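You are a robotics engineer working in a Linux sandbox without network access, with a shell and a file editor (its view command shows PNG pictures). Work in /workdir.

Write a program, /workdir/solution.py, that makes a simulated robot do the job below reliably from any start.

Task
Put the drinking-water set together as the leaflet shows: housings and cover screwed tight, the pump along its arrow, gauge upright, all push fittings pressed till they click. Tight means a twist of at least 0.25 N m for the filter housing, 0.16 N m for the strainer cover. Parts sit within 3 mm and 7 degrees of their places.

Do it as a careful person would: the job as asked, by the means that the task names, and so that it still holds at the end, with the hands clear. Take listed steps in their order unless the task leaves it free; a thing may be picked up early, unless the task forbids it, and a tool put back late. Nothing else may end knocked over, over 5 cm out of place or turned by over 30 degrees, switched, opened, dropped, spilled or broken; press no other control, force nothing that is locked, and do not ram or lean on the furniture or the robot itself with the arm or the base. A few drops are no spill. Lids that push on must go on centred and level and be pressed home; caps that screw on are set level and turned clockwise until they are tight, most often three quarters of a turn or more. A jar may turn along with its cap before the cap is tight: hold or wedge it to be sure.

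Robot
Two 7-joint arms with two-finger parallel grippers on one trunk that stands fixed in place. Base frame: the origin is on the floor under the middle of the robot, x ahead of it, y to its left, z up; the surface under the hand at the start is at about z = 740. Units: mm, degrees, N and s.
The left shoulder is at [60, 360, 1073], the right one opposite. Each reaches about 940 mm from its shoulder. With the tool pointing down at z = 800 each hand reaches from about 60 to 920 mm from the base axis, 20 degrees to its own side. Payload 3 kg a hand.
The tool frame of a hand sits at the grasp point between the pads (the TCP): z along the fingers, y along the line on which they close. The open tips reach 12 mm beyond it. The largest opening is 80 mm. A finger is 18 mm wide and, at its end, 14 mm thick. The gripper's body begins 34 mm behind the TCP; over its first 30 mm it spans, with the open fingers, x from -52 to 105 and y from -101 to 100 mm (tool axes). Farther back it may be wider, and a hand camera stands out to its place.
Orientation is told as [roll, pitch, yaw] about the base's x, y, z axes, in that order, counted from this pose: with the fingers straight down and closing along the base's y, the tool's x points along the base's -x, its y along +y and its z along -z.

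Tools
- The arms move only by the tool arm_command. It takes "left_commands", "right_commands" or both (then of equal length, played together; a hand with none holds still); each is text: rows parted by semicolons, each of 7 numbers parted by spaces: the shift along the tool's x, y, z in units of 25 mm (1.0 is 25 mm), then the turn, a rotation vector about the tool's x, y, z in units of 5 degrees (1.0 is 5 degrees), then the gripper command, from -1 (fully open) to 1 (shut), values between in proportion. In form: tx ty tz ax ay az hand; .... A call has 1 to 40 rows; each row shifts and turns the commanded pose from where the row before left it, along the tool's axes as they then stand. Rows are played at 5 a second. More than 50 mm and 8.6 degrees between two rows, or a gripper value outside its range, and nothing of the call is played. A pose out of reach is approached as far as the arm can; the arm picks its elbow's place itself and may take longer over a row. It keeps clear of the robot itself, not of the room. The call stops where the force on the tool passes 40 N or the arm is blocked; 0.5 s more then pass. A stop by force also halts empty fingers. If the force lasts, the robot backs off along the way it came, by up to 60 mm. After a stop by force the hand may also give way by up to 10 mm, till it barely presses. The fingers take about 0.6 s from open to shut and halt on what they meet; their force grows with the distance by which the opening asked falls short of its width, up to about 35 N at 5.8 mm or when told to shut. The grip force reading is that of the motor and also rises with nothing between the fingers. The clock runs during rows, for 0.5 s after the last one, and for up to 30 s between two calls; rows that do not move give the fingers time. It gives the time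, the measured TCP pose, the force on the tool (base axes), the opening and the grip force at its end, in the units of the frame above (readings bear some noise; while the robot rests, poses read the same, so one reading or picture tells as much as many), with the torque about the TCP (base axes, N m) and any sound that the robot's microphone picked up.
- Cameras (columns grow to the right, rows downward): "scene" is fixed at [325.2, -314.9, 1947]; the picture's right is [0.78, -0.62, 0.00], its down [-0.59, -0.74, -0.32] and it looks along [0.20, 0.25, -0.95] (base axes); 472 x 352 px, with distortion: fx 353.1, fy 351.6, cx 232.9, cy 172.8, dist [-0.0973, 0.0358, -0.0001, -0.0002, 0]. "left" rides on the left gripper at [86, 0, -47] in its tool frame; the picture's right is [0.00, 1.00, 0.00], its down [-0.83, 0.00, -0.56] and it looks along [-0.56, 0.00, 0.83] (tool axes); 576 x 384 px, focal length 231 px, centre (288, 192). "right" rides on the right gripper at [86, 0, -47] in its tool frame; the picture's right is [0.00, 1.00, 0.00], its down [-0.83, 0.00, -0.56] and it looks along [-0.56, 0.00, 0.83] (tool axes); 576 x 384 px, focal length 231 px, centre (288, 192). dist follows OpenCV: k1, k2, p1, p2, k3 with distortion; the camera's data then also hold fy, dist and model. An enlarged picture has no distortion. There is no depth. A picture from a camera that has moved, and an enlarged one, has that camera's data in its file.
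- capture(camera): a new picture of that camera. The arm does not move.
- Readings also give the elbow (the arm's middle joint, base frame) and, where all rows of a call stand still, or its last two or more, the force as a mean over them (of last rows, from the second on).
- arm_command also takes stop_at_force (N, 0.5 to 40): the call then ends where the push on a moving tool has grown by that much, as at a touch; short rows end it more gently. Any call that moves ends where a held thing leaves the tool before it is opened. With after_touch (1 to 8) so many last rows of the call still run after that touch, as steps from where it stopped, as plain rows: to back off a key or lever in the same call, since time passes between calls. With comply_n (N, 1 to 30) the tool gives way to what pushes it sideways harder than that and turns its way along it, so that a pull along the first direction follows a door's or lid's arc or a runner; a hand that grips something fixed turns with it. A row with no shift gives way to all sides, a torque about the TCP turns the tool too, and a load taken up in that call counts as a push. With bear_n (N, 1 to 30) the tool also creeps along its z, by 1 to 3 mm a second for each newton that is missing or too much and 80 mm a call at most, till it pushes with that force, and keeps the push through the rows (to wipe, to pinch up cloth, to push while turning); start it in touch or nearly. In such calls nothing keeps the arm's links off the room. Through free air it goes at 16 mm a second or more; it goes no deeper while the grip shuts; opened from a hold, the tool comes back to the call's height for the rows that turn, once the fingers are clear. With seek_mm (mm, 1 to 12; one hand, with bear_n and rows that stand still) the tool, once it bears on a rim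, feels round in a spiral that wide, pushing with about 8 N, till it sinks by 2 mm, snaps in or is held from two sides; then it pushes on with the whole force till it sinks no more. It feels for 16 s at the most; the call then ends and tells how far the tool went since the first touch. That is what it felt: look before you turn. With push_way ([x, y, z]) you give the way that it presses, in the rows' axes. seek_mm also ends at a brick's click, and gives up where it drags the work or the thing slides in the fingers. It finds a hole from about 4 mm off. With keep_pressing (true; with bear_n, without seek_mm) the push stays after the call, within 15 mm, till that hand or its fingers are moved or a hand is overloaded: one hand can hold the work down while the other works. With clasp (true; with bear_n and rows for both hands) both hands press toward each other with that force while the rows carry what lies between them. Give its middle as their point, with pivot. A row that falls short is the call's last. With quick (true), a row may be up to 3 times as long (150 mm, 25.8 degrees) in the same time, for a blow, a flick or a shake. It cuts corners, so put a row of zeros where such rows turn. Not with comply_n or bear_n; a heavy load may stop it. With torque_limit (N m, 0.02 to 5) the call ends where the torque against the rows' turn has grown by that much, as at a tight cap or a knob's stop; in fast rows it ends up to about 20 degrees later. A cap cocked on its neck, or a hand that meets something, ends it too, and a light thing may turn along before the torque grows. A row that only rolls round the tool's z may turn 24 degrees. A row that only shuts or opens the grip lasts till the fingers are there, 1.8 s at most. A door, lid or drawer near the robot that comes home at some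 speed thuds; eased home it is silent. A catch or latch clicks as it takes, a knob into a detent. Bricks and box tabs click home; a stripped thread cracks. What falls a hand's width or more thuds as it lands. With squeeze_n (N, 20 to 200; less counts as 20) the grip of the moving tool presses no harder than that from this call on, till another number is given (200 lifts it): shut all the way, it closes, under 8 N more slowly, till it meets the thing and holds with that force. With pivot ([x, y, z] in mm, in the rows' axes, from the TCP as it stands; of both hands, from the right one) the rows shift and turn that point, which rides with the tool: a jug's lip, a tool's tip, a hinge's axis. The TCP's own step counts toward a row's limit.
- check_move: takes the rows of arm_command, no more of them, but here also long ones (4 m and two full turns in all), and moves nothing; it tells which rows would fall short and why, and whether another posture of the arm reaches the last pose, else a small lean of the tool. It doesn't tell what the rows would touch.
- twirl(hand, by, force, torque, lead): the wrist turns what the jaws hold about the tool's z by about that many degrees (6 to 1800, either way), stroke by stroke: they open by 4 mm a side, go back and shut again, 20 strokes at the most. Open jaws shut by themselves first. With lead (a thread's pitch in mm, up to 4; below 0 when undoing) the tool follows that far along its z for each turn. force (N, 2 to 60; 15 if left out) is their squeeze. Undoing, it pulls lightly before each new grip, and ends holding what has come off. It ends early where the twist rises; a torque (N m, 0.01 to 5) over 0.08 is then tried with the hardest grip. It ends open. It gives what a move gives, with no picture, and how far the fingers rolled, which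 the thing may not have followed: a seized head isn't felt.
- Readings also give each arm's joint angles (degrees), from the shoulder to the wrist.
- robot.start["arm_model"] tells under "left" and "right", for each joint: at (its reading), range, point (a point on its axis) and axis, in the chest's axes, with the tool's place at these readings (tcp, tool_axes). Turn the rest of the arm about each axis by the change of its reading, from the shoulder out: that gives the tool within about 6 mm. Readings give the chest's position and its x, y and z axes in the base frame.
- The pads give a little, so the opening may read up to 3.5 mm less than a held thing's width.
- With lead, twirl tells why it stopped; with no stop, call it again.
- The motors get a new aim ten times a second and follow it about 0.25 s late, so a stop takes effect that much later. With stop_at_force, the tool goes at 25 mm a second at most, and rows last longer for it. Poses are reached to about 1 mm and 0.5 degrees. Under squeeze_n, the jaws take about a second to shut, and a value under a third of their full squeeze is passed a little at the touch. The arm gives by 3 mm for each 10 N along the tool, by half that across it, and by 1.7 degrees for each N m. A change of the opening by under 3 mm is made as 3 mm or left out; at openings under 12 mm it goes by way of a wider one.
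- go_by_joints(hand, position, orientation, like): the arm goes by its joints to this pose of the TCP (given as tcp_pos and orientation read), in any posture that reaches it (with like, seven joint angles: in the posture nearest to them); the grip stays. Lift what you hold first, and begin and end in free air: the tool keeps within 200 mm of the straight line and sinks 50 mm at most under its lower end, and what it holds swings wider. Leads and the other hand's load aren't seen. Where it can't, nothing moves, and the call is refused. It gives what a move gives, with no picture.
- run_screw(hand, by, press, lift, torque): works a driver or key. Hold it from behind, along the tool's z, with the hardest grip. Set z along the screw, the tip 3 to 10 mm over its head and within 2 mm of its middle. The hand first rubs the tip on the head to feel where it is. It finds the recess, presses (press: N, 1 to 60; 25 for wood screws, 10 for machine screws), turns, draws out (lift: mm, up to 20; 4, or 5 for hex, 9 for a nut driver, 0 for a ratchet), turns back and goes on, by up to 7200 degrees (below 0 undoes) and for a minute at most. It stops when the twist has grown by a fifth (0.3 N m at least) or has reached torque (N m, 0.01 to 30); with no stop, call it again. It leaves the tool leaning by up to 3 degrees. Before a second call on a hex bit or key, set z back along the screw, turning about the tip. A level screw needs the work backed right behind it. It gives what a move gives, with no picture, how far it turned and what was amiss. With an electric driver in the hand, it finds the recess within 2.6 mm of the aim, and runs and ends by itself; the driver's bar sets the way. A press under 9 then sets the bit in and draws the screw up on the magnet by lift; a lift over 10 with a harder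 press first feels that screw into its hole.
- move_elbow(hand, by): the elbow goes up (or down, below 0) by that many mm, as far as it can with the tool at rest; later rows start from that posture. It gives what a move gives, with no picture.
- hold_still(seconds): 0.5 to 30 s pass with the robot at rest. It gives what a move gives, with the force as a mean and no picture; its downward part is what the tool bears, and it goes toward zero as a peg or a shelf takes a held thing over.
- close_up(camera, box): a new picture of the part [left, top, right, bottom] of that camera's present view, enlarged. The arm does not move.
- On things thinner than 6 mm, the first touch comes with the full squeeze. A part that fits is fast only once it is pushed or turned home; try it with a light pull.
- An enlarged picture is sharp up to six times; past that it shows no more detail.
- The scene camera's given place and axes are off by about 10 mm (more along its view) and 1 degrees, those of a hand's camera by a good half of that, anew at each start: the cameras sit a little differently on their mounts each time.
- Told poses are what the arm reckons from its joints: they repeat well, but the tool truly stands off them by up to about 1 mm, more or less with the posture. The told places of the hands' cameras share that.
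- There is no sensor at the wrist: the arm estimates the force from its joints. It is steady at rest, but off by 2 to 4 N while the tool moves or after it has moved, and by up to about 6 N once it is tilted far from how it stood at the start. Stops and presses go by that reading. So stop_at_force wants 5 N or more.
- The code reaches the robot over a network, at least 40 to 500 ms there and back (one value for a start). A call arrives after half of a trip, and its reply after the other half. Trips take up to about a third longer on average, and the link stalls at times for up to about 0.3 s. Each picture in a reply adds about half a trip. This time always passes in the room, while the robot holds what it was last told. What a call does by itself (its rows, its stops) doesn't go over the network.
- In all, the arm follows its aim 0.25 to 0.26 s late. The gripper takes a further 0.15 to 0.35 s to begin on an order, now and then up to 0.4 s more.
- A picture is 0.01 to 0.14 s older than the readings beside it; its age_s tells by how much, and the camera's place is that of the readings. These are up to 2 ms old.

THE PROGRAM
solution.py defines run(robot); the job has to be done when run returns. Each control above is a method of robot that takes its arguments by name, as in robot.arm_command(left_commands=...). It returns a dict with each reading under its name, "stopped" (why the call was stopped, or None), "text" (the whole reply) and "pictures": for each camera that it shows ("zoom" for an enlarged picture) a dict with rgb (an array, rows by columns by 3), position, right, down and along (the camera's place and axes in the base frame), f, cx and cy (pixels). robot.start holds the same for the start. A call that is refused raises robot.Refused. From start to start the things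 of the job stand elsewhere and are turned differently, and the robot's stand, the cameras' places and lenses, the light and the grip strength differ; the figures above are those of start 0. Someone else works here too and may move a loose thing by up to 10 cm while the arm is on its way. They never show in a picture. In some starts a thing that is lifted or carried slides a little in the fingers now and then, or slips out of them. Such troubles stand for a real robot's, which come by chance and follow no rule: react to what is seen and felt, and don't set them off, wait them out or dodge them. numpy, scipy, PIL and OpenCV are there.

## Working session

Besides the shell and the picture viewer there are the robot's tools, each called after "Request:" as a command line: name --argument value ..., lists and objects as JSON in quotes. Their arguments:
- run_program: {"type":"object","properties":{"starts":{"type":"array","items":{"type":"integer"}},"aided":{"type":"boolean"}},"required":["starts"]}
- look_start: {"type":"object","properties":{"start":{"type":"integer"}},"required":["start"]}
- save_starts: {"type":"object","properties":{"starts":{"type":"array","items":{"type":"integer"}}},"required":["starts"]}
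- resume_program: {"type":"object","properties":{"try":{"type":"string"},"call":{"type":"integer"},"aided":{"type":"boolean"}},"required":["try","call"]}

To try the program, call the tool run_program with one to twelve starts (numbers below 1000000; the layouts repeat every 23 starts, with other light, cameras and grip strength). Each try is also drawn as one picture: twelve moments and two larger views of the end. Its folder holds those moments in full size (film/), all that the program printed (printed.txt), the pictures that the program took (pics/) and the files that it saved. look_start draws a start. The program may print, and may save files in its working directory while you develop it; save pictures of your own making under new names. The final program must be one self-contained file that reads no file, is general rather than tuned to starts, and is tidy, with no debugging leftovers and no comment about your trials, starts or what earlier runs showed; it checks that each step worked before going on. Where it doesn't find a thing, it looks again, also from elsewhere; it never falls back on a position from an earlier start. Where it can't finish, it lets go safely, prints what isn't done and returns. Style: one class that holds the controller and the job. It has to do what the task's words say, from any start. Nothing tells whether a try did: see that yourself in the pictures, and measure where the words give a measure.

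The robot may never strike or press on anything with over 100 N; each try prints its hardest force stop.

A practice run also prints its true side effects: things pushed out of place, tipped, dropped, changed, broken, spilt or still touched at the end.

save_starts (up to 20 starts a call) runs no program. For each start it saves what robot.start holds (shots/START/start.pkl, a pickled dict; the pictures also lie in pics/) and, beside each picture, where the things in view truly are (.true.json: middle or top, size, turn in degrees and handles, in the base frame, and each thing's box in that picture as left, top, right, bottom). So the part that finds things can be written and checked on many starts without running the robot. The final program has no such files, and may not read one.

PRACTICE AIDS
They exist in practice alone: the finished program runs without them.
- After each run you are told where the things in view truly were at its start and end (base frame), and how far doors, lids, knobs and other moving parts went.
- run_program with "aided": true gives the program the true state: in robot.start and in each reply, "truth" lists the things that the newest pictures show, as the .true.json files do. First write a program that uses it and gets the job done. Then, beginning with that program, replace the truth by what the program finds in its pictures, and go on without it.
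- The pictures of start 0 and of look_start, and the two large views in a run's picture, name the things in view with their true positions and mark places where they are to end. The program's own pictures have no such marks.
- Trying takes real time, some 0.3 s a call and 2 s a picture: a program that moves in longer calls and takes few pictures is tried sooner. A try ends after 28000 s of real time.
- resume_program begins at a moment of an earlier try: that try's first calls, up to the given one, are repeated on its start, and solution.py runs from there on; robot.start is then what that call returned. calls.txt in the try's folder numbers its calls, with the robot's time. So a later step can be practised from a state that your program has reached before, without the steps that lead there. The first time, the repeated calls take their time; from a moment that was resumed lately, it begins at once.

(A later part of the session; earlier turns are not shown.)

```bash
cd /workdir && cat src/20_models.py src/50_arm.py
```

```text
# ---------------------------------------------------------------- the set

TABLE = 740.0
PLATE_TOP = TABLE + 23
BACK, FRONT = 42.0, -45.0
HEADS = [(BACK, 88.0), (BACK, 0.0), (BACK, -88.0)]
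STRAINER, GAUGE_SOCKET, INLET, OUTLET = (FRONT, 137.0), (FRONT, -140.0), (BACK, 152.0), (BACK, -152.0)
RISERS = [(FRONT, 83.0), (FRONT, -83.0)]
THREAD_PITCH, RING_SQUASHED, RING_EASED = 3.0, 35.5, 50.0


def arrow(x, half, neck, barb, shaft, height):
    """A red arrow that points along -y."""
    side = [(x + barb, -neck), (x + shaft, -neck), (x + shaft, half)]
    return patch("red", [(x, -half)] + side + [(2 * x - u, v) for u, v in side[::-1]], height)


def plate_shape():
    """The base plate: origin in the middle of its top, x away from the robot."""
    solids = [block("white", (-84.5, 84.5), (-179.3, 179.3), (-23, 0))]
    marks = []
    for at in HEADS:
        solids += [rod("white", 21, 0, 21, at), rod("white", 5, 21, 36, at, rims=()),
                   rod("white", 5, 36, 39, at, taper=3, rims=(1,))]
    solids += [rod("white", 13.9, 0, 12.6, STRAINER), rod("white", 8, 12.6, 24, STRAINER, rims=()),
               rod("white", 8, 24, 27, STRAINER, taper=6.2, rims=(1,))]
    for at, height in ((INLET, 20), (OUTLET, 20), (GAUGE_SOCKET, 20), (RISERS[0], 50), (RISERS[1], 50)):
        solids.append(rod("grey", 8.8, 0, height, at))
        marks.append(spot("black", 4.8, (*at, height)))
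    for side in (-1, 1):
        solids += [block("grey", sorted((FRONT + side * 23, FRONT + side * 26)), (-47, 47), (0, 8)),
                   block("grey", (FRONT - 23, FRONT + 23), sorted((side * 44, side * 47)), (0, 8))]
    return shape(solids, marks, 3.0)


def tube_shape(colour, radius, bore, height, side=None, hole="black"):
    solids = [rod(side or colour, radius, 0, height)]
    marks = [spot(colour, radius, (0, 0, height)), spot(colour, radius, (0, 0, 0), -1)] if side else []
    return shape(solids, marks + [spot(hole, bore, (0, 0, height)), spot(hole, bore, (0, 0, 0), -1)])


def mesh_shape():
    solids = [rod("black", 11.4, 0, 3, rims=(0,)), rod("steel", 11.4, 3, 31, rims=()), rod("black", 11.4, 31, 34, rims=(1,))]
    return shape(solids, [spot("black", 8.8, (0, 0, 34)), spot("black", 8.8, (0, 0, 0), -1)])


def cup_shape(radius, bore, height):
    return shape([rod("clear", radius, 0, height - 2.3), rod("clear", radius, height - 2.3, height, taper=radius - 3.6, rims=(1,)),
                  rod("clear", bore, 0, height - 4.9)], clear=True)


def stem(at=(0, 0)):
    return [rod("white", 3.3, 0, 2.2, at, taper=4.6), rod("white", 4.6, 2.2, 14, at, rims=(1,))]


def pump_shape():
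    solids = [block("black", (-22, 22), (-43, 43), (0, 4)), block("black", (-17.5, 17.5), (10, 42), (4, 30)),
              rod("grey", 13, -40, 10, (0, 19.5), axis=1), block("black", (-11, 11), (-40, 40), (29, 36))]
    solids += [rod("grey", 9, 36, 50, (0, y)) for y in (-28, 28)]
    marks = [spot("black", 4.9, (0, y, 50)) for y in (-28, 28)]
    marks += [patch("white", [(-9.3, -17.3), (9.3, -17.3), (9.3, 17.3), (-9.3, 17.3)], 36), arrow(0, 15.4, 1.8, 8.1, 2.5, 36)]
    return shape(solids, marks)


def link_shape():
    solids = [rod("blue", 5, -13.4, 13.4, (0, 30), axis=1, rims=())]
    for side in (-1, 1):
        at = (0, side * 27.5)
        solids += stem(at) + [rod("white", 8, 14, 36.7, at), rod("white", 8, 36.7, 39, at, taper=5.5, rims=(1,)),
                              rod("white", 7.5, *sorted((side * 13.4, side * 27.5)), (0, 30), axis=1, rims=(int(side < 0),))]
    return shape(solids, spacing=1.5)


def tail_shape(colour):
    barbs = [rod(colour, 5.5, z, z + 5, taper=4.4) for z in (32, 37, 42)]
    return shape(stem() + [rod(colour, 9, 14, 28), rod(colour, 4.4, 28, 32, rims=(0,))] + barbs, spacing=1.0)


def gauge_shape(marked):
    solids = stem() + [rod("grey", 7, 14, 22.5), rod("black", 19, 22.5, 37.5), rod("black", 19, 37.5, 39, taper=17.1, rims=())]
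    label = patch("blue", [(-15.2, -4.8), (-10.2, -4.8), (-10.2, 4.8), (-15.2, 4.8)], 39)
    needle = patch("black", [(0.4, 0.4), (-0.4, -0.4), (-11.2, 10.6), (-10.6, 11.2)], 39)
    return shape(solids, [spot("white", 17.1, (0, 0, 39)), spot("black", 2, (0, 0, 39))] + [label, needle] * marked, 1.2)


PLATE = plate_shape()
UPRIGHT, LYING, OVERTURNED = np.eye(3), turn(90 * Y), turn(180 * Y)


def grasps(width, opening, ways, offset=0.0, turns=(0,), roll=0, cost=0.0, ease=10, at=(0, 0, 0)):
    """Tool poses in a part's frame. ways: leans from the part's axis, each with the TCP's height on that axis.

    From leans of 35 degrees on, the TCP stands off the axis, so that the fingertips clear the table when the part lies.
    """
    return [Record(frame=pose(at, turn(spin * Z)) @ pose((-offset * (lean > 35), 0, height), turn(-lean * Y) @ DOWN @ turn((flip + roll) * Z)),
                   width=width, opening=opening, release=min(width + ease, opening), cost=cost)
            for lean, height in ways for spin in turns for flip in (0, 180)]


def kind(name, model, rests, spins=1, level=TABLE, solids=None, holds=(), lays=1, squeeze=200, presses=(), twin=None):
    """A sort of thing.

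    rests: the ways it can lie, the usual one first; lays: how many of them it may be put down in;
    spins: how often it repeats about its z; level: what it is expected on; holds: its grasps;
    presses: the points by which it is pressed home; twin: an axis about which it looks much the same after half a turn.
    Its record also tells, as plain, the share of its edges that has to show for it to count as seen.
    """
    twin = None if twin is None else pose(model.middle, turn(180 * twin)) @ pose(-model.middle)
    return Record(name=name, shape=model, rests=rests, spins=spins, level=level, solids=solids or model.solids,
                  holds=holds, lays=lays, squeeze=squeeze, presses=presses, twin=twin, plain=0.22 if model.clear else 0.3)


ROUND = 24
BASE = kind("base plate", PLATE, [UPRIGHT])
LEAFLET = kind("leaflet", shape([block("paper", (0, 1), (-211, 211), (0, 302))], spacing=6), [turn(30 * Y)],
               solids=[block("paper", (-2, 150), (-216, 216), (-2, 306))])
BOARD = kind("board", shape([block("wood", (-48.5, 48.5), (-101.5, 101.5), (0, 17))], spacing=4), [UPRIGHT], 2)
RACK = kind("rack", shape([block("wood", (-123, 123), ys, (0, 8)) for ys in ((-15, -9), (9, 15))], spacing=4), [UPRIGHT], 2)
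RING = kind("seal ring", tube_shape("red", 29, 22.8, 5, hole="grey"), [UPRIGHT], ROUND, TABLE + 8,
            holds=grasps(42, 72, [(0, 6.2)], ease=30) + grasps(42, 72, [(15, 8), (30, 9), (44, 9)], cost=1.5, ease=30)
            + grasps(42, 72, [(0, 13.6), (15, 15.5)], cost=7, ease=30) + grasps(42, 63, [(0, 10), (0, 14.2), (15, 16.1), (30, 17.1)], cost=12, ease=30))
CARTRIDGES = [kind(colour + " cartridge", tube_shape(colour, 17, 5.56, 70, side), [UPRIGHT, LYING], ROUND, lays=2, squeeze=20,
                   holds=grasps(34, 54, [(0, 55), (15, 55), (30, 55), (45, 54), (58, 52), (90, 35)])
                   + grasps(34, 43, [(0, 60), (20, 62), (45, 60), (90, 35), (125, 16)], 4, cost=2))
              for colour, side in (("white", "pale"), ("black", None), ("orange", None))]
HOUSING = kind("filter housing", cup_shape(27.5, 23, 105), [LYING, UPRIGHT, OVERTURNED], ROUND, lays=2, twin=X,
               holds=grasps(55, 78, [(0, 88), (20, 88), (42, 86), (55, 84), (90, 52)])
               + grasps(55, 66, [(42, 86), (65, 80), (90, 52), (90, 25), (90, 80), (115, 25), (138, 19)], 6, cost=2))
MESH = kind("strainer mesh", mesh_shape(), [UPRIGHT, LYING], ROUND, lays=2, squeeze=20,
            holds=grasps(23, 44, [(0, 27), (15, 28), (30, 29), (45, 26), (90, 17)], 5.5)
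            + grasps(23, 31, [(0, 36), (20, 37), (45, 31), (90, 17), (130, 10)], 5.5, cost=2))
COVER = kind("strainer cover", cup_shape(20, 15, 56), [LYING, UPRIGHT, OVERTURNED], ROUND, lays=2, twin=X,
             holds=grasps(40, 62, [(0, 46), (20, 44), (42, 42), (55, 40), (90, 28)])
             + grasps(40, 50, [(42, 42), (65, 36), (90, 28), (115, 20), (138, 14)], 6, cost=2) + grasps(56, 70, [(90, 28)], 13, roll=90, cost=3))
PUMP = kind("pump", pump_shape(), [UPRIGHT, turn(99 * Y), turn(-99 * Y)], presses=[(0, 0, 36)], twin=Z,
            holds=grasps(74, 80, [(0, 49.5)]) + grasps(74, 80, [(15, 51), (30, 52), (48, 52)], 7, (0, 180), cost=0.5)
            + grasps(22, 48, [(0, 42), (15, 43), (30, 44)], turns=(90, -90), cost=2)
            + grasps(18, 40, [(48, 52)], 6, range(0, 181, 30), cost=5, at=(0, -28, 0))
            + grasps(18, 40, [(48, 52)], 6, range(180, 361, 30), cost=5, at=(0, 28, 0)))
LINK = kind("link pipe", link_shape(), [LYING, UPRIGHT, OVERTURNED], 2, presses=[(0, 0, 35), (0, 27.5, 39), (0, -27.5, 39)],
            holds=grasps(71, 80, [(0, 30), (40, 28), (48, 28), (56, 28), (72, 27), (108, 24), (130, 23)], 9) + grasps(71, 80, [(90, 26)], 6)
            + grasps(12, 28, [(90, 30)], 6, roll=90, cost=2) + grasps(12, 28, [(90, 30)], 10, turns=(-35, -18, 18, 35), roll=90, cost=3))
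TAILS = [kind(colour + " hose tail", tail_shape(colour), [LYING, UPRIGHT, OVERTURNED], ROUND, presses=[(0, 0, 47)],
              holds=grasps(18, 40, [(0, 30), (40, 25), (48, 25), (56, 25), (72, 23), (108, 20), (130, 19)], 8) + grasps(18, 40, [(90, 21)], 5)
              + grasps(18, 26, [(45, 25), (90, 21), (130, 19)], 8, cost=2) + grasps(47, 60, [(90, 23.5)], 9, roll=90, cost=3))
         for colour in ("blue", "green")]
GAUGE = kind("gauge", gauge_shape(True), [UPRIGHT, OVERTURNED, turn(55 * Y), LYING], presses=[(0, 0, 39)],
             holds=grasps(38, 58, [(0, 33)], turns=range(0, 180, 15)) + grasps(38, 58, [(18, 34), (34, 35), (50, 35)], turns=range(0, 360, 20), cost=0.3))
# A gauge that has fallen over is stood in its socket whichever way its label faces, and taken again from there.
FALLEN_GAUGE = kind("gauge", gauge_shape(False), GAUGE.rests[::-1], ROUND, lays=2,
                    holds=grasps(38, 58, [(0, 33), (18, 34), (34, 35), (50, 35)], 3)
                    + grasps(38, 50, [(40, 35), (55, 33), (72, 31), (90, 30), (115, 22), (130, 21), (145, 21)], 3, cost=2))


def fitting(sort, at, seat, entry, finish=None, torque=0.0, release=None):
    """A step of the leaflet. Heights of the part's foot over the plate: at home, at first contact, where it is let go and where it lands."""
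    release = seat if release is None else release
    return Record(sort=sort, at=at, seat=seat, entry=entry, finish=finish, torque=torque, release=release,
                  landing={"screw": release, "press": release - 1}.get(finish, seat), turns=360 * (release - seat) / THREAD_PITCH)


STEPS = ([fitting(RING, HEADS[i], 0, 39, "tuck", release=16) for i in (2, 0, 1)]
         + [fitting(sort, at, 21, 39) for sort, at in zip(CARTRIDGES, HEADS)]
         + [fitting(HOUSING, at, 6, 91, "screw", 0.5, release=15) for at in HEADS]
         + [fitting(MESH, STRAINER, 15, 27), fitting(COVER, STRAINER, 1, 49, "screw", 0.35, release=10), fitting(PUMP, (FRONT, 0), 1, 8, "press", release=2)]
         + [fitting(LINK, (FRONT, y), 37, 52, "press", release=41) for y in (55.5, -55.5)]
         + [fitting(sort, at, 6, 20, "press", release=10) for sort, at in zip(TAILS + [GAUGE], (INLET, OUTLET, GAUGE_SOCKET))])
STEPS = [Record(**vars(step), number=number) for number, step in enumerate(STEPS)]


def last_step(sort):
    return [step for step in STEPS if step.sort.name == sort.name][-1]


def finger_solids(opening, margin=0.0):
    """The two fingers in the tool's frame."""
    return [block("hand", (-width - margin, width + margin), sorted((side * (opening / 2 + inner - margin), side * (opening / 2 + outer + margin))),
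                  (back - margin, front + margin))
            for side in (-1, 1) for width, inner, outer, back, front in ((9, 0, 14, -8, 12), (10, 2, 21, -22, -8), (11, 7, 27, -36, -22))]


# ---------------------------------------------------------------- the arms

SIDES = {"left": -1, "right": 1}
SHOULDERS = {"left": np.array([60.0, 360.0, 1073.0]), "right": np.array([60.0, -360.0, 1073.0])}
UPPER_ARM, FOREARM = np.array([82.5, 0, 316]), np.array([-82.5, 0, 384])
WRIST_OFFSET, HAND_LENGTH, STRETCH = 88.0, 207.0, 717.5
LIMITS = np.array([[-164, -99, -164, 33, -164, -33, -209], [164, 99, 164, 174, 164, 179, 119]], float)
EASY_JOINTS, EASY_RANGE = np.array([0, 15, 0, 105, 0, 65, -45]), np.array([110, 90, 60, 100, 100, 90, 190])


def shoulder_distance(spots):
    """How far spots of the table are from under the nearer shoulder."""
    return np.min([norm(spots - shoulder[:2]) for shoulder in SHOULDERS.values()], 0)


def about(axis, angles):
    """Rotation matrices about y (axis 1) or z (axis 2)."""
    radians = np.radians(angles)
    result = np.zeros(np.shape(angles) + (3, 3))
    a, b = (axis + 1) % 3, (axis + 2) % 3
    result[..., axis, axis] = 1
    result[..., a, a] = result[..., b, b] = np.cos(radians)
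    result[..., b, a], result[..., a, b] = np.sin(radians), -np.sin(radians)
    return result


def arm_at(hand, joints):
    """The elbow, the wrist and the tool's pose at given joint readings."""
    q = np.moveaxis(joints * np.where(np.arange(7) % 2, 1, SIDES[hand]), -1, 0)
    upper = about(2, q[0]) @ about(1, q[1]) @ about(2, q[2])
    lower = upper @ about(1, q[3])
    last = lower @ about(2, q[4]) @ about(1, q[5])
    elbow = SHOULDERS[hand] + upper @ UPPER_ARM
    wrist = elbow + lower @ FOREARM
    return Record(elbow=elbow, wrist=wrist, tool=pose(wrist + last @ (-WRIST_OFFSET, 0, HAND_LENGTH), last @ about(2, q[6])))


def reach_left(tools):
    """For each hand and tool pose, how much farther the arm could stretch."""
    shoulders = np.array([carry(inverse(tools), shoulder) for shoulder in SHOULDERS.values()])
    return STRETCH - np.hypot(norm(shoulders[..., :2]) - WRIST_OFFSET, shoulders[..., 2] + HAND_LENGTH)


def posture(hand, tools, like=None):
    """For each tool pose the easiest joint readings, or those nearest to others, and their strain (inf: out of reach)."""
    tools = np.reshape(tools, (-1, 1, 4, 4))
    seventh = np.arange(LIMITS[0, 6] + 8, LIMITS[1, 6] - 5, 5.0)
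    last = tools[..., :3, :3] @ about(2, -SIDES[hand] * seventh)
    back = SHOULDERS[hand] - tools[..., :3, 3] + last @ (-WRIST_OFFSET, 0, HAND_LENGTH)
    x, y, z = np.moveaxis((back[..., None] * last).sum(-2), -1, 0)
    cosine = (norm(back) ** 2 - norm(UPPER_ARM) ** 2 - norm(FOREARM) ** 2) / (2 * norm(UPPER_ARM) * norm(FOREARM))
    fourth = np.degrees(np.arccos(np.clip(cosine, -1, 1))) + angle_between(UPPER_ARM, FOREARM)
    u, _, w = np.moveaxis(-FOREARM - about(1, -fourth) @ UPPER_ARM, -1, 0)
    swing = np.degrees(np.arcsin(np.clip(-y / u, -1, 1)))
    options = []
    for fifth in (swing, wrap(180 - swing)):
        sixth = wrap(np.degrees(np.arctan2(u * np.cos(np.radians(fifth)), w) - np.arctan2(x, z)) - 70) + 70
        upper = last @ about(1, -sixth) @ about(2, -fifth) @ about(1, -fourth)
        first, third = heading(upper[..., 2]), heading(upper[..., 2, :] * (-1, 1, 1))
        flip = np.abs(first) + np.abs(third) > 180
        second = np.degrees(np.arccos(np.clip(upper[..., 2, 2], -1, 1))) * (1 - 2 * flip)
        joints = np.stack([SIDES[hand] * wrap(first + 180 * flip), second, SIDES[hand] * wrap(third + 180 * flip), fourth,
                           SIDES[hand] * fifth, sixth, seventh + 0 * x], -1)
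        room = np.minimum(joints - LIMITS[0], LIMITS[1] - joints)
        elbow_rise = upper[..., 2, :] @ UPPER_ARM + 0.45 * back[..., 2]
        strain = (((joints - EASY_JOINTS) / EASY_RANGE) ** 2 + 3 * ramp(room, 25, 0) ** 2).sum(-1) + 3 * ramp(elbow_rise, 150, 0) ** 2
        possible = (np.abs(y) < np.abs(u)) & (room.min(-1) > 2) & (elbow_rise > 0)
        options.append((joints, np.where(possible, strain, np.inf)))
    joints, strain = (np.concatenate(part, 1) for part in zip(*options))
    choice = strain if like is None else 0.2 * strain + (((joints - np.reshape(like, (-1, 1, 7))) / 40) ** 2).sum(-1)
    best = np.arange(len(tools)), choice.argmin(1)
    return Record(joints=joints[best], strain=strain[best])


def rows_through(poses, stride, swing=8.0):
    """The shifts and turns of command rows that lead straight from each pose to the next."""
    rows = []
    for start, end in zip(poses, poses[1:]):
        shift, twist = end[:3, 3] - start[:3, 3], turn_of(start[:3, :3].T @ end[:3, :3])
        count = int(max(1, np.ceil(norm(shift) / stride), np.ceil(norm(twist) / swing)))
        for i in range(count):
            axes = start[:3, :3] @ turn(twist * i / count)
            rows.append([*(axes.T @ shift / count / 25), *(twist / count / 5)])
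    return rows


def rows_text(rows):
    return "; ".join(" ".join(f"{value:.4f}" for value in row) for row in rows)


def straight_pieces(places):
    """The ends of the fewest like pieces of a way, none of which bulges or sags much."""
    for count in (1, 2, 3, 4, 6):
        ends = np.linspace(0, len(places) - 1, count + 1).astype(int)
        pieces = [places[a:b + 1] for a, b in zip(ends, ends[1:])]
        if all(norm(piece - np.linspace(piece[0], piece[-1], len(piece))).max() < 160 and piece[:, 2].min() > piece[[0, -1], 2].min() - 35
               for piece in pieces):
            break
    return ends[1:]


CAMERA_TILT, FOCAL, PICTURE = 34.2, 231.0, np.array([576, 384])
CAMERA = pose((86, 0, -47), turn(-CAMERA_TILT * Y) @ turn(90 * Z))


def looking(point, bearing, slant, distance, above=10.0):
    """The tool pose whose camera sees a point from a bearing and a slant, so many degrees above its middle."""
    axes = turn(bearing * Z) @ turn((CAMERA_TILT - above - slant) * Y) @ DOWN
    eye = np.asarray(point, float) + turn(bearing * Z) @ turn(-slant * Y) @ (distance * Z)
    return pose(eye - axes @ CAMERA[:3, 3], axes)
```

```bash
cd /workdir && sed -n 1,52p runs/075_start87/trace.txt | cut -c1-200; echo ......; sed -n 1,52p runs/075_start80/trace.txt | cut -c1-200; sed -n 150,162p runs/075_start80/trace.txt | cut -c1-200; ls runs/075_start80 runs/075_start80/pics | head -100
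```

```text
> survey t=0 c=0 
  calibrate 7 (np.float64(0.5384189221311775), array([ 5.1,  2.2,  0.7, -0.1,  0.3, -0.4,  4.4,  8.8,  2.9,  0.6, -0.3,  0.3]), array([0.1, 0.1, 0.2, 0. , 0.1, 0. , 0.1, 0.2, 0.1, 0. , 0. , 0. ]))
  calibrate 7 (np.float64(0.5371400787531325), array([ 5.6,  1.9,  1.3, -0. ,  0.2, -0.3, -1.7,  4.8, -2.6, -0.4,  0. ,  0.3]), array([0.1, 0.1, 0.2, 0. , 0.1, 0. , 0.1, 0.3, 0.1, 0. , 0. , 0. ]))
  match board 0.90 0.74 True [ 580.7 -388.4  742.9] ax[  0.   0. 100.] yaw-0
  match seal ring 0.71 0.66 True [616.1 278.8 747.7] ax[  0.  -0. 100.] yaw10
  match seal ring 0.74 0.62 True [703.7 258.2 747.6] ax[  0.   0. 100.] yaw31
  match seal ring 0.64 0.64 True [528.4 299.6 748.2] ax[  0.   0. 100.] yaw4
  match rack 0.34 0.59 True [617.5 278.4 741.1] ax[  0.  -0. 100.] yaw167
  match pump 0.47 0.50 True [ 747.  -440.7  741.2] ax[ -0.   1. 100.] yaw-29
  match black cartridge 0.74 0.66 True [366.5 157.5 742.5] ax[  0.  -0. 100.] yaw21
  match orange cartridge 0.52 0.66 True [931.8 354.8 740.7] ax[ -0.  -0. 100.] yaw13
  match link pipe 0.49 0.48 True [ 659.7 -553.9  748.8] ax[-32. -95.  -0.] yaw75
  match link pipe 0.45 0.43 True [ 337.4 -395.1  750.4] ax[69. 73.  0.] yaw118
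  match blue hose tail 0.43 0.53 True [ 809.7 -274.2  750.9] ax[-100.   -8.   -0.] yaw5
  match green hose tail 0.52 0.37 True [ 442.6 -343.8  750.9] ax[ 98. -22.   0.] yaw-14
  match gauge 0.36 0.52 True [ 451.2 -215.9  742.3] ax[ -0.   0. 100.] yaw37
  match white cartridge 0.43 0.54 True [719.5 431.3 740. ] ax[  0.  -0. 100.] yaw8
  match strainer mesh 0.25 0.40 False [502.5  98.7 740.6] ax[  0.   0. 100.] yaw9
  > look_round t=50 c=32 [502.5  98.7 740.6]
  match strainer mesh 0.80 0.51 True [554.1 291.  752.1] ax[ 97. -25.   0.] yaw-15
  match filter housing 0.90 0.35 True [ 905.8 -562.7  769.7] ax[-78.  62.  -1.] yaw-39
  match filter housing 0.82 0.37 True [798.9 -34.5 767.5] ax[  3. 100.  -0.] yaw-95
  match filter housing 0.63 0.36 True [ 539.9 -254.4  770.5] ax[  0. 100.  -0.] yaw-85
  match strainer cover 0.78 0.31 True [830.5 232.3 760.2] ax[-98.  18.  -0.] yaw-12
< survey {'left': (array([-1.7,  4.8, -2.6]), array([-0.4,  0. ,  0.3]), '[669.6 -50.5 764.3] ax[  0.   0. 100.] yaw0'), 'right': (array([4.4, 8.8, 2.9]), array([ 0.6, -0.3,  0.3]), '[669.2 -50.2 763.
    base plate [669.2 -50.2 763.7] ax[  1.   0. 100.] yaw-0
    leaflet [907.4 -11.6 740.2] ax[50.  1. 87.] yaw1
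    board [ 580.7 -388.4  742.9] ax[  0.   0. 100.] yaw-0
    seal ring [616.1 278.8 747.7] ax[  0.  -0. 100.] yaw10
    seal ring [703.7 258.2 747.6] ax[  0.   0. 100.] yaw31
    seal ring [528.4 299.6 748.2] ax[  0.   0. 100.] yaw4
    rack [617.5 278.4 741.1] ax[  0.  -0. 100.] yaw167
    pump [ 747.  -440.7  741.2] ax[ -0.   1. 100.] yaw-29
    black cartridge [366.5 157.5 742.5] ax[  0.  -0. 100.] yaw21
    orange cartridge [931.8 354.8 740.7] ax[ -0.  -0. 100.] yaw13
    link pipe [ 659.7 -553.9  748.8] ax[-32. -95.  -0.] yaw75
    link pipe [ 337.4 -395.1  750.4] ax[69. 73.  0.] yaw118
    blue hose tail [ 809.7 -274.2  750.9] ax[-100.   -8.   -0.] yaw5
    green hose tail [ 442.6 -343.8  750.9] ax[ 98. -22.   0.] yaw-14
    gauge [ 451.2 -215.9  742.3] ax[ -0.   0. 100.] yaw37
    white cartridge [719.5 431.3 740. ] ax[  0.  -0. 100.] yaw8
    strainer mesh [554.1 291.  752.1] ax[ 97. -25.   0.] yaw-15
    filter housing [ 905.8 -562.7  769.7] ax[-78.  62.  -1.] yaw-39
    filter housing [798.9 -34.5 767.5] ax[  3. 100.  -0.] yaw-95
    filter housing [ 539.9 -254.4  770.5] ax[  0. 100.  -0.] yaw-85
    strainer cover [830.5 232.3 760.2] ax[-98.  18.  -0.] yaw-12
> mount t=69 c=36 0 seal ring
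  > bring t=69 c=36 seal ring left 15h>15h mode 3 cost 3.7 last True from [528.4 299.6 748.2] ax[  0.   0. 100.] yaw4 to [ 711.1 -138.2  779.7] ax[  1.   0. 100.] yaw-30
      fit pic18  score 0.87 n187 [ 1.1 -0.6  0.3  0.  -0.1  0.1]
      . arm_command {'squeeze_n': 200} c=47 t=112.9 tcp [529.5 299.2 756.9] F [ 1.3  0.5 -0.1] w 34.5 heard None rolled None STOP None
    < take True [529.5 299.  748.5] ax[ -0.   0. 100.] yaw4 w 34.5
    fit pic19  score 0.62 n179 [-0.3 -0.7  0.2  0.  -0.4 -0.1]
......
> survey t=0 c=0 
  calibrate 7 (np.float64(0.5743910305424049), array([ 6.9, -1.1,  0.8,  0. ,  0.1,  0.5, -1.7,  1.5,  9.5, -0.3, -0.1, -0.5]), array([0.1, 0.1, 0.2, 0. , 0. , 0. , 0.1, 0.2, 0.1, 0. , 0. , 0. ]))
  calibrate 7 (np.float64(0.4981675578348296), array([ 7.3, -1.4,  0.5, -0. ,  0.1,  0.6,  0.9, -1.9,  4.7, -0.3,  0.1,  0.2]), array([0.1, 0.1, 0.2, 0. , 0.1, 0. , 0.1, 0.2, 0.2, 0. , 0. , 0. ]))
  match board 0.92 0.73 True [ 581.5 -438.3  741.7] ax[ -0.  -0. 100.] yaw0
  match seal ring 0.80 0.66 True [593.1 303.8 747.5] ax[  0.   0. 100.] yaw4
  match seal ring 0.76 0.59 True [683.3 299.5 747.5] ax[  0.   0. 100.] yaw14
  match seal ring 0.69 0.64 True [503.1 308.4 747.3] ax[ -0.   0. 100.] yaw-6
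  match rack 0.31 0.58 True [595.7 303.8 740.6] ax[ -0.  -0. 100.] yaw-3
  match pump 0.48 0.50 True [ 442.9 -103.1  740.3] ax[ -0.   1. 100.] yaw62
  match black cartridge 0.81 0.68 True [586.4 406.2 741. ] ax[ -0.  -0. 100.] yaw0
  match orange cartridge None
  match orange cartridge None
  match link pipe 0.49 0.51 True [ 479.9 -209.2  749. ] ax[-43. -90.  -0.] yaw61
  match link pipe 0.44 0.52 True [ 493.  -552.4  748.8] ax[-99.  15.  -0.] yaw47
  match blue hose tail 0.53 0.46 True [ 720.3 -345.7  750. ] ax[-100.   -4.    0.] yaw-178
  match green hose tail 0.57 0.41 True [ 716.  -449.5  749. ] ax[20. 98.  0.] yaw77
  match gauge 0.37 0.51 True [ 653.5 -619.8  742.1] ax[  0.  -0. 100.] yaw-115
  match white cartridge 0.44 0.63 True [697.7 140.7 740.5] ax[ -0.   0. 100.] yaw24
  match strainer mesh 0.80 0.52 True [793.4 269.1 740. ] ax[ -0.  -0. 100.] yaw6
  match filter housing 0.88 0.38 True [ 779.2 -496.7  767.5] ax[ 79. -61.   0.] yaw-42
  match filter housing 0.86 0.30 True [523.5 232.1 767.5] ax[ 86. -50.   1.] yaw-30
  match filter housing 0.57 0.32 True [ 903.4 -333.4  770.1] ax[-55. -84.  -0.] yaw59
  match strainer cover 0.87 0.33 True [543.1 -44.2 760. ] ax[13. 99.  0.] yaw81
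< survey {'left': (array([ 0.9, -1.9,  4.7]), array([-0.3,  0.1,  0.2]), '[ 670.5 -100.   763.5] ax[  0.   0. 100.] yaw0'), 'right': (array([-1.7,  1.5,  9.5]), array([-0.3, -0.1, -0.5]), '[670.1 -99.
    base plate [670.1 -99.6 763.8] ax[  0.  -0. 100.] yaw-0
    leaflet [1096.2 -108.9  740. ] ax[50.  2. 87.] yaw2
    board [ 581.5 -438.3  741.7] ax[ -0.  -0. 100.] yaw0
    seal ring [593.1 303.8 747.5] ax[  0.   0. 100.] yaw4
    seal ring [683.3 299.5 747.5] ax[  0.   0. 100.] yaw14
    seal ring [503.1 308.4 747.3] ax[ -0.   0. 100.] yaw-6
    rack [595.7 303.8 740.6] ax[ -0.  -0. 100.] yaw-3
    pump [ 442.9 -103.1  740.3] ax[ -0.   1. 100.] yaw62
    black cartridge [586.4 406.2 741. ] ax[ -0.  -0. 100.] yaw0
    orange cartridge None
    link pipe [ 479.9 -209.2  749. ] ax[-43. -90.  -0.] yaw61
    link pipe [ 493.  -552.4  748.8] ax[-99.  15.  -0.] yaw47
    blue hose tail [ 720.3 -345.7  750. ] ax[-100.   -4.    0.] yaw-178
    green hose tail [ 716.  -449.5  749. ] ax[20. 98.  0.] yaw77
    gauge [ 653.5 -619.8  742.1] ax[  0.  -0. 100.] yaw-115
    white cartridge [697.7 140.7 740.5] ax[ -0.   0. 100.] yaw24
    strainer mesh [793.4 269.1 740. ] ax[ -0.  -0. 100.] yaw6
    filter housing [ 779.2 -496.7  767.5] ax[ 79. -61.   0.] yaw-42
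    filter housing [523.5 232.1 767.5] ax[ 86. -50.   1.] yaw-30
    filter housing [ 903.4 -333.4  770.1] ax[-55. -84.  -0.] yaw59
    strainer cover [543.1 -44.2 760. ] ax[13. 99.  0.] yaw81
> mount t=46 c=32 0 seal ring
  > bring t=46 c=32 seal ring left 30h>30h mode 5 cost 4.0 last True from [683.3 299.5 747.5] ax[  0.   0. 100.] yaw14 to [ 712.1 -187.7  779.7] ax[  0.  -0. 100.] yaw-30
      fit pic16  score 0.87 n192 [ 0.1 -0.3  0.6  0.  -0.2  0. ]
      . arm_command {'squeeze_n': 200} c=45 t=89.2 tcp [683.4 298.8 756.8] F [ 1.7 -1.4  1.3] w 34.8 heard None rolled None STOP None
    < take True [683.4 299.2 748.1] ax[ -0.   0. 100.] yaw14 w 34.8
    fit pic17  score 0.68 n172 [-0.2  0.5  0.7  0.  -0.6 -0.2]
    fit pic17  score 0.69 n170 [-0.5  0.5  1.  -0.1 -1.3 -0.3]
    fit pic33  score 0.81 n140 [-0.2  0.3 -2.  -0.   0.4 -0. ]
  < fasten True [-0.6 -0.3 -1. ]
< mount True
black cartridge: in place
> mount t=274 c=189 5 orange cartridge
  > seek t=274 c=189 orange cartridge
looking for the orange cartridge
    match orange cartridge None
    match orange cartridge None
  < seek True None
stopped: there is no way to fetch the orange cartridge
not done: orange cartridge, filter housing, filter housing, filter housing, strainer mesh, strainer cover, pump, link pipe, link pipe, blue hose tail, green hose tail, gauge
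cpu 43 calls 222
runs/075_start80:
calls.txt
f016_1.jpg
f017_2.jpg
f017_3.jpg
f017_4.jpg
f018_5.jpg
f019_6.jpg
f020_7.jpg
f020_8.jpg
f020_9.jpg
f021_10.jpg
f022_11.jpg
f023_12.jpg
f023_13.jpg
f023_14.jpg
f023_15.jpg
f023_16.jpg
f023_17.jpg
f023_18.jpg
f023_19.jpg
f024_20.jpg
f024_21.jpg
f024_22.jpg
f024_23.jpg
f024_24.jpg
f024_25.jpg
f024_26.jpg
f024_27.jpg
f024_28.jpg
f025_29.jpg
f026_30.jpg
f026_31.jpg
f026_32.jpg
f027_33.jpg
f028_34.jpg
f029_35.jpg
f029_36.jpg
f029_37.jpg
f030_38.jpg
f031_39.jpg
f032_40.jpg
f032_41.jpg
f032_42.jpg
f033_43.jpg
film
film.png
pics
printed.txt
solution.py
state0032.pkl
state0060.pkl
state0095.pkl
state0148.pkl
state0169.pkl
state0189.pkl
trace.txt

runs/075_start80/pics:
000_left.json
000_left.png
000_right.json
000_right.png
000_scene.json
000_scene.png
003_right.json
003_right.png
006_right.json
006_right.png
008_right.json
008_right.png
011_right.json
011_right.png
013_right.json
013_right.png
016_right.json
016_right.png
018_right.json
018_right.png
021_right.json
021_right.png
025_left.json
025_left.png
027_left.json
027_left.png
030_left.json
030_left.png
032_left.json
032_left.png
034_left.json
034_left.png
037_left.json
037_left.png
039_left.json
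039_left.png
044_zoom.json
044_zoom.png
062_zoom.json
062_zoom.png
074_zoom.json
```

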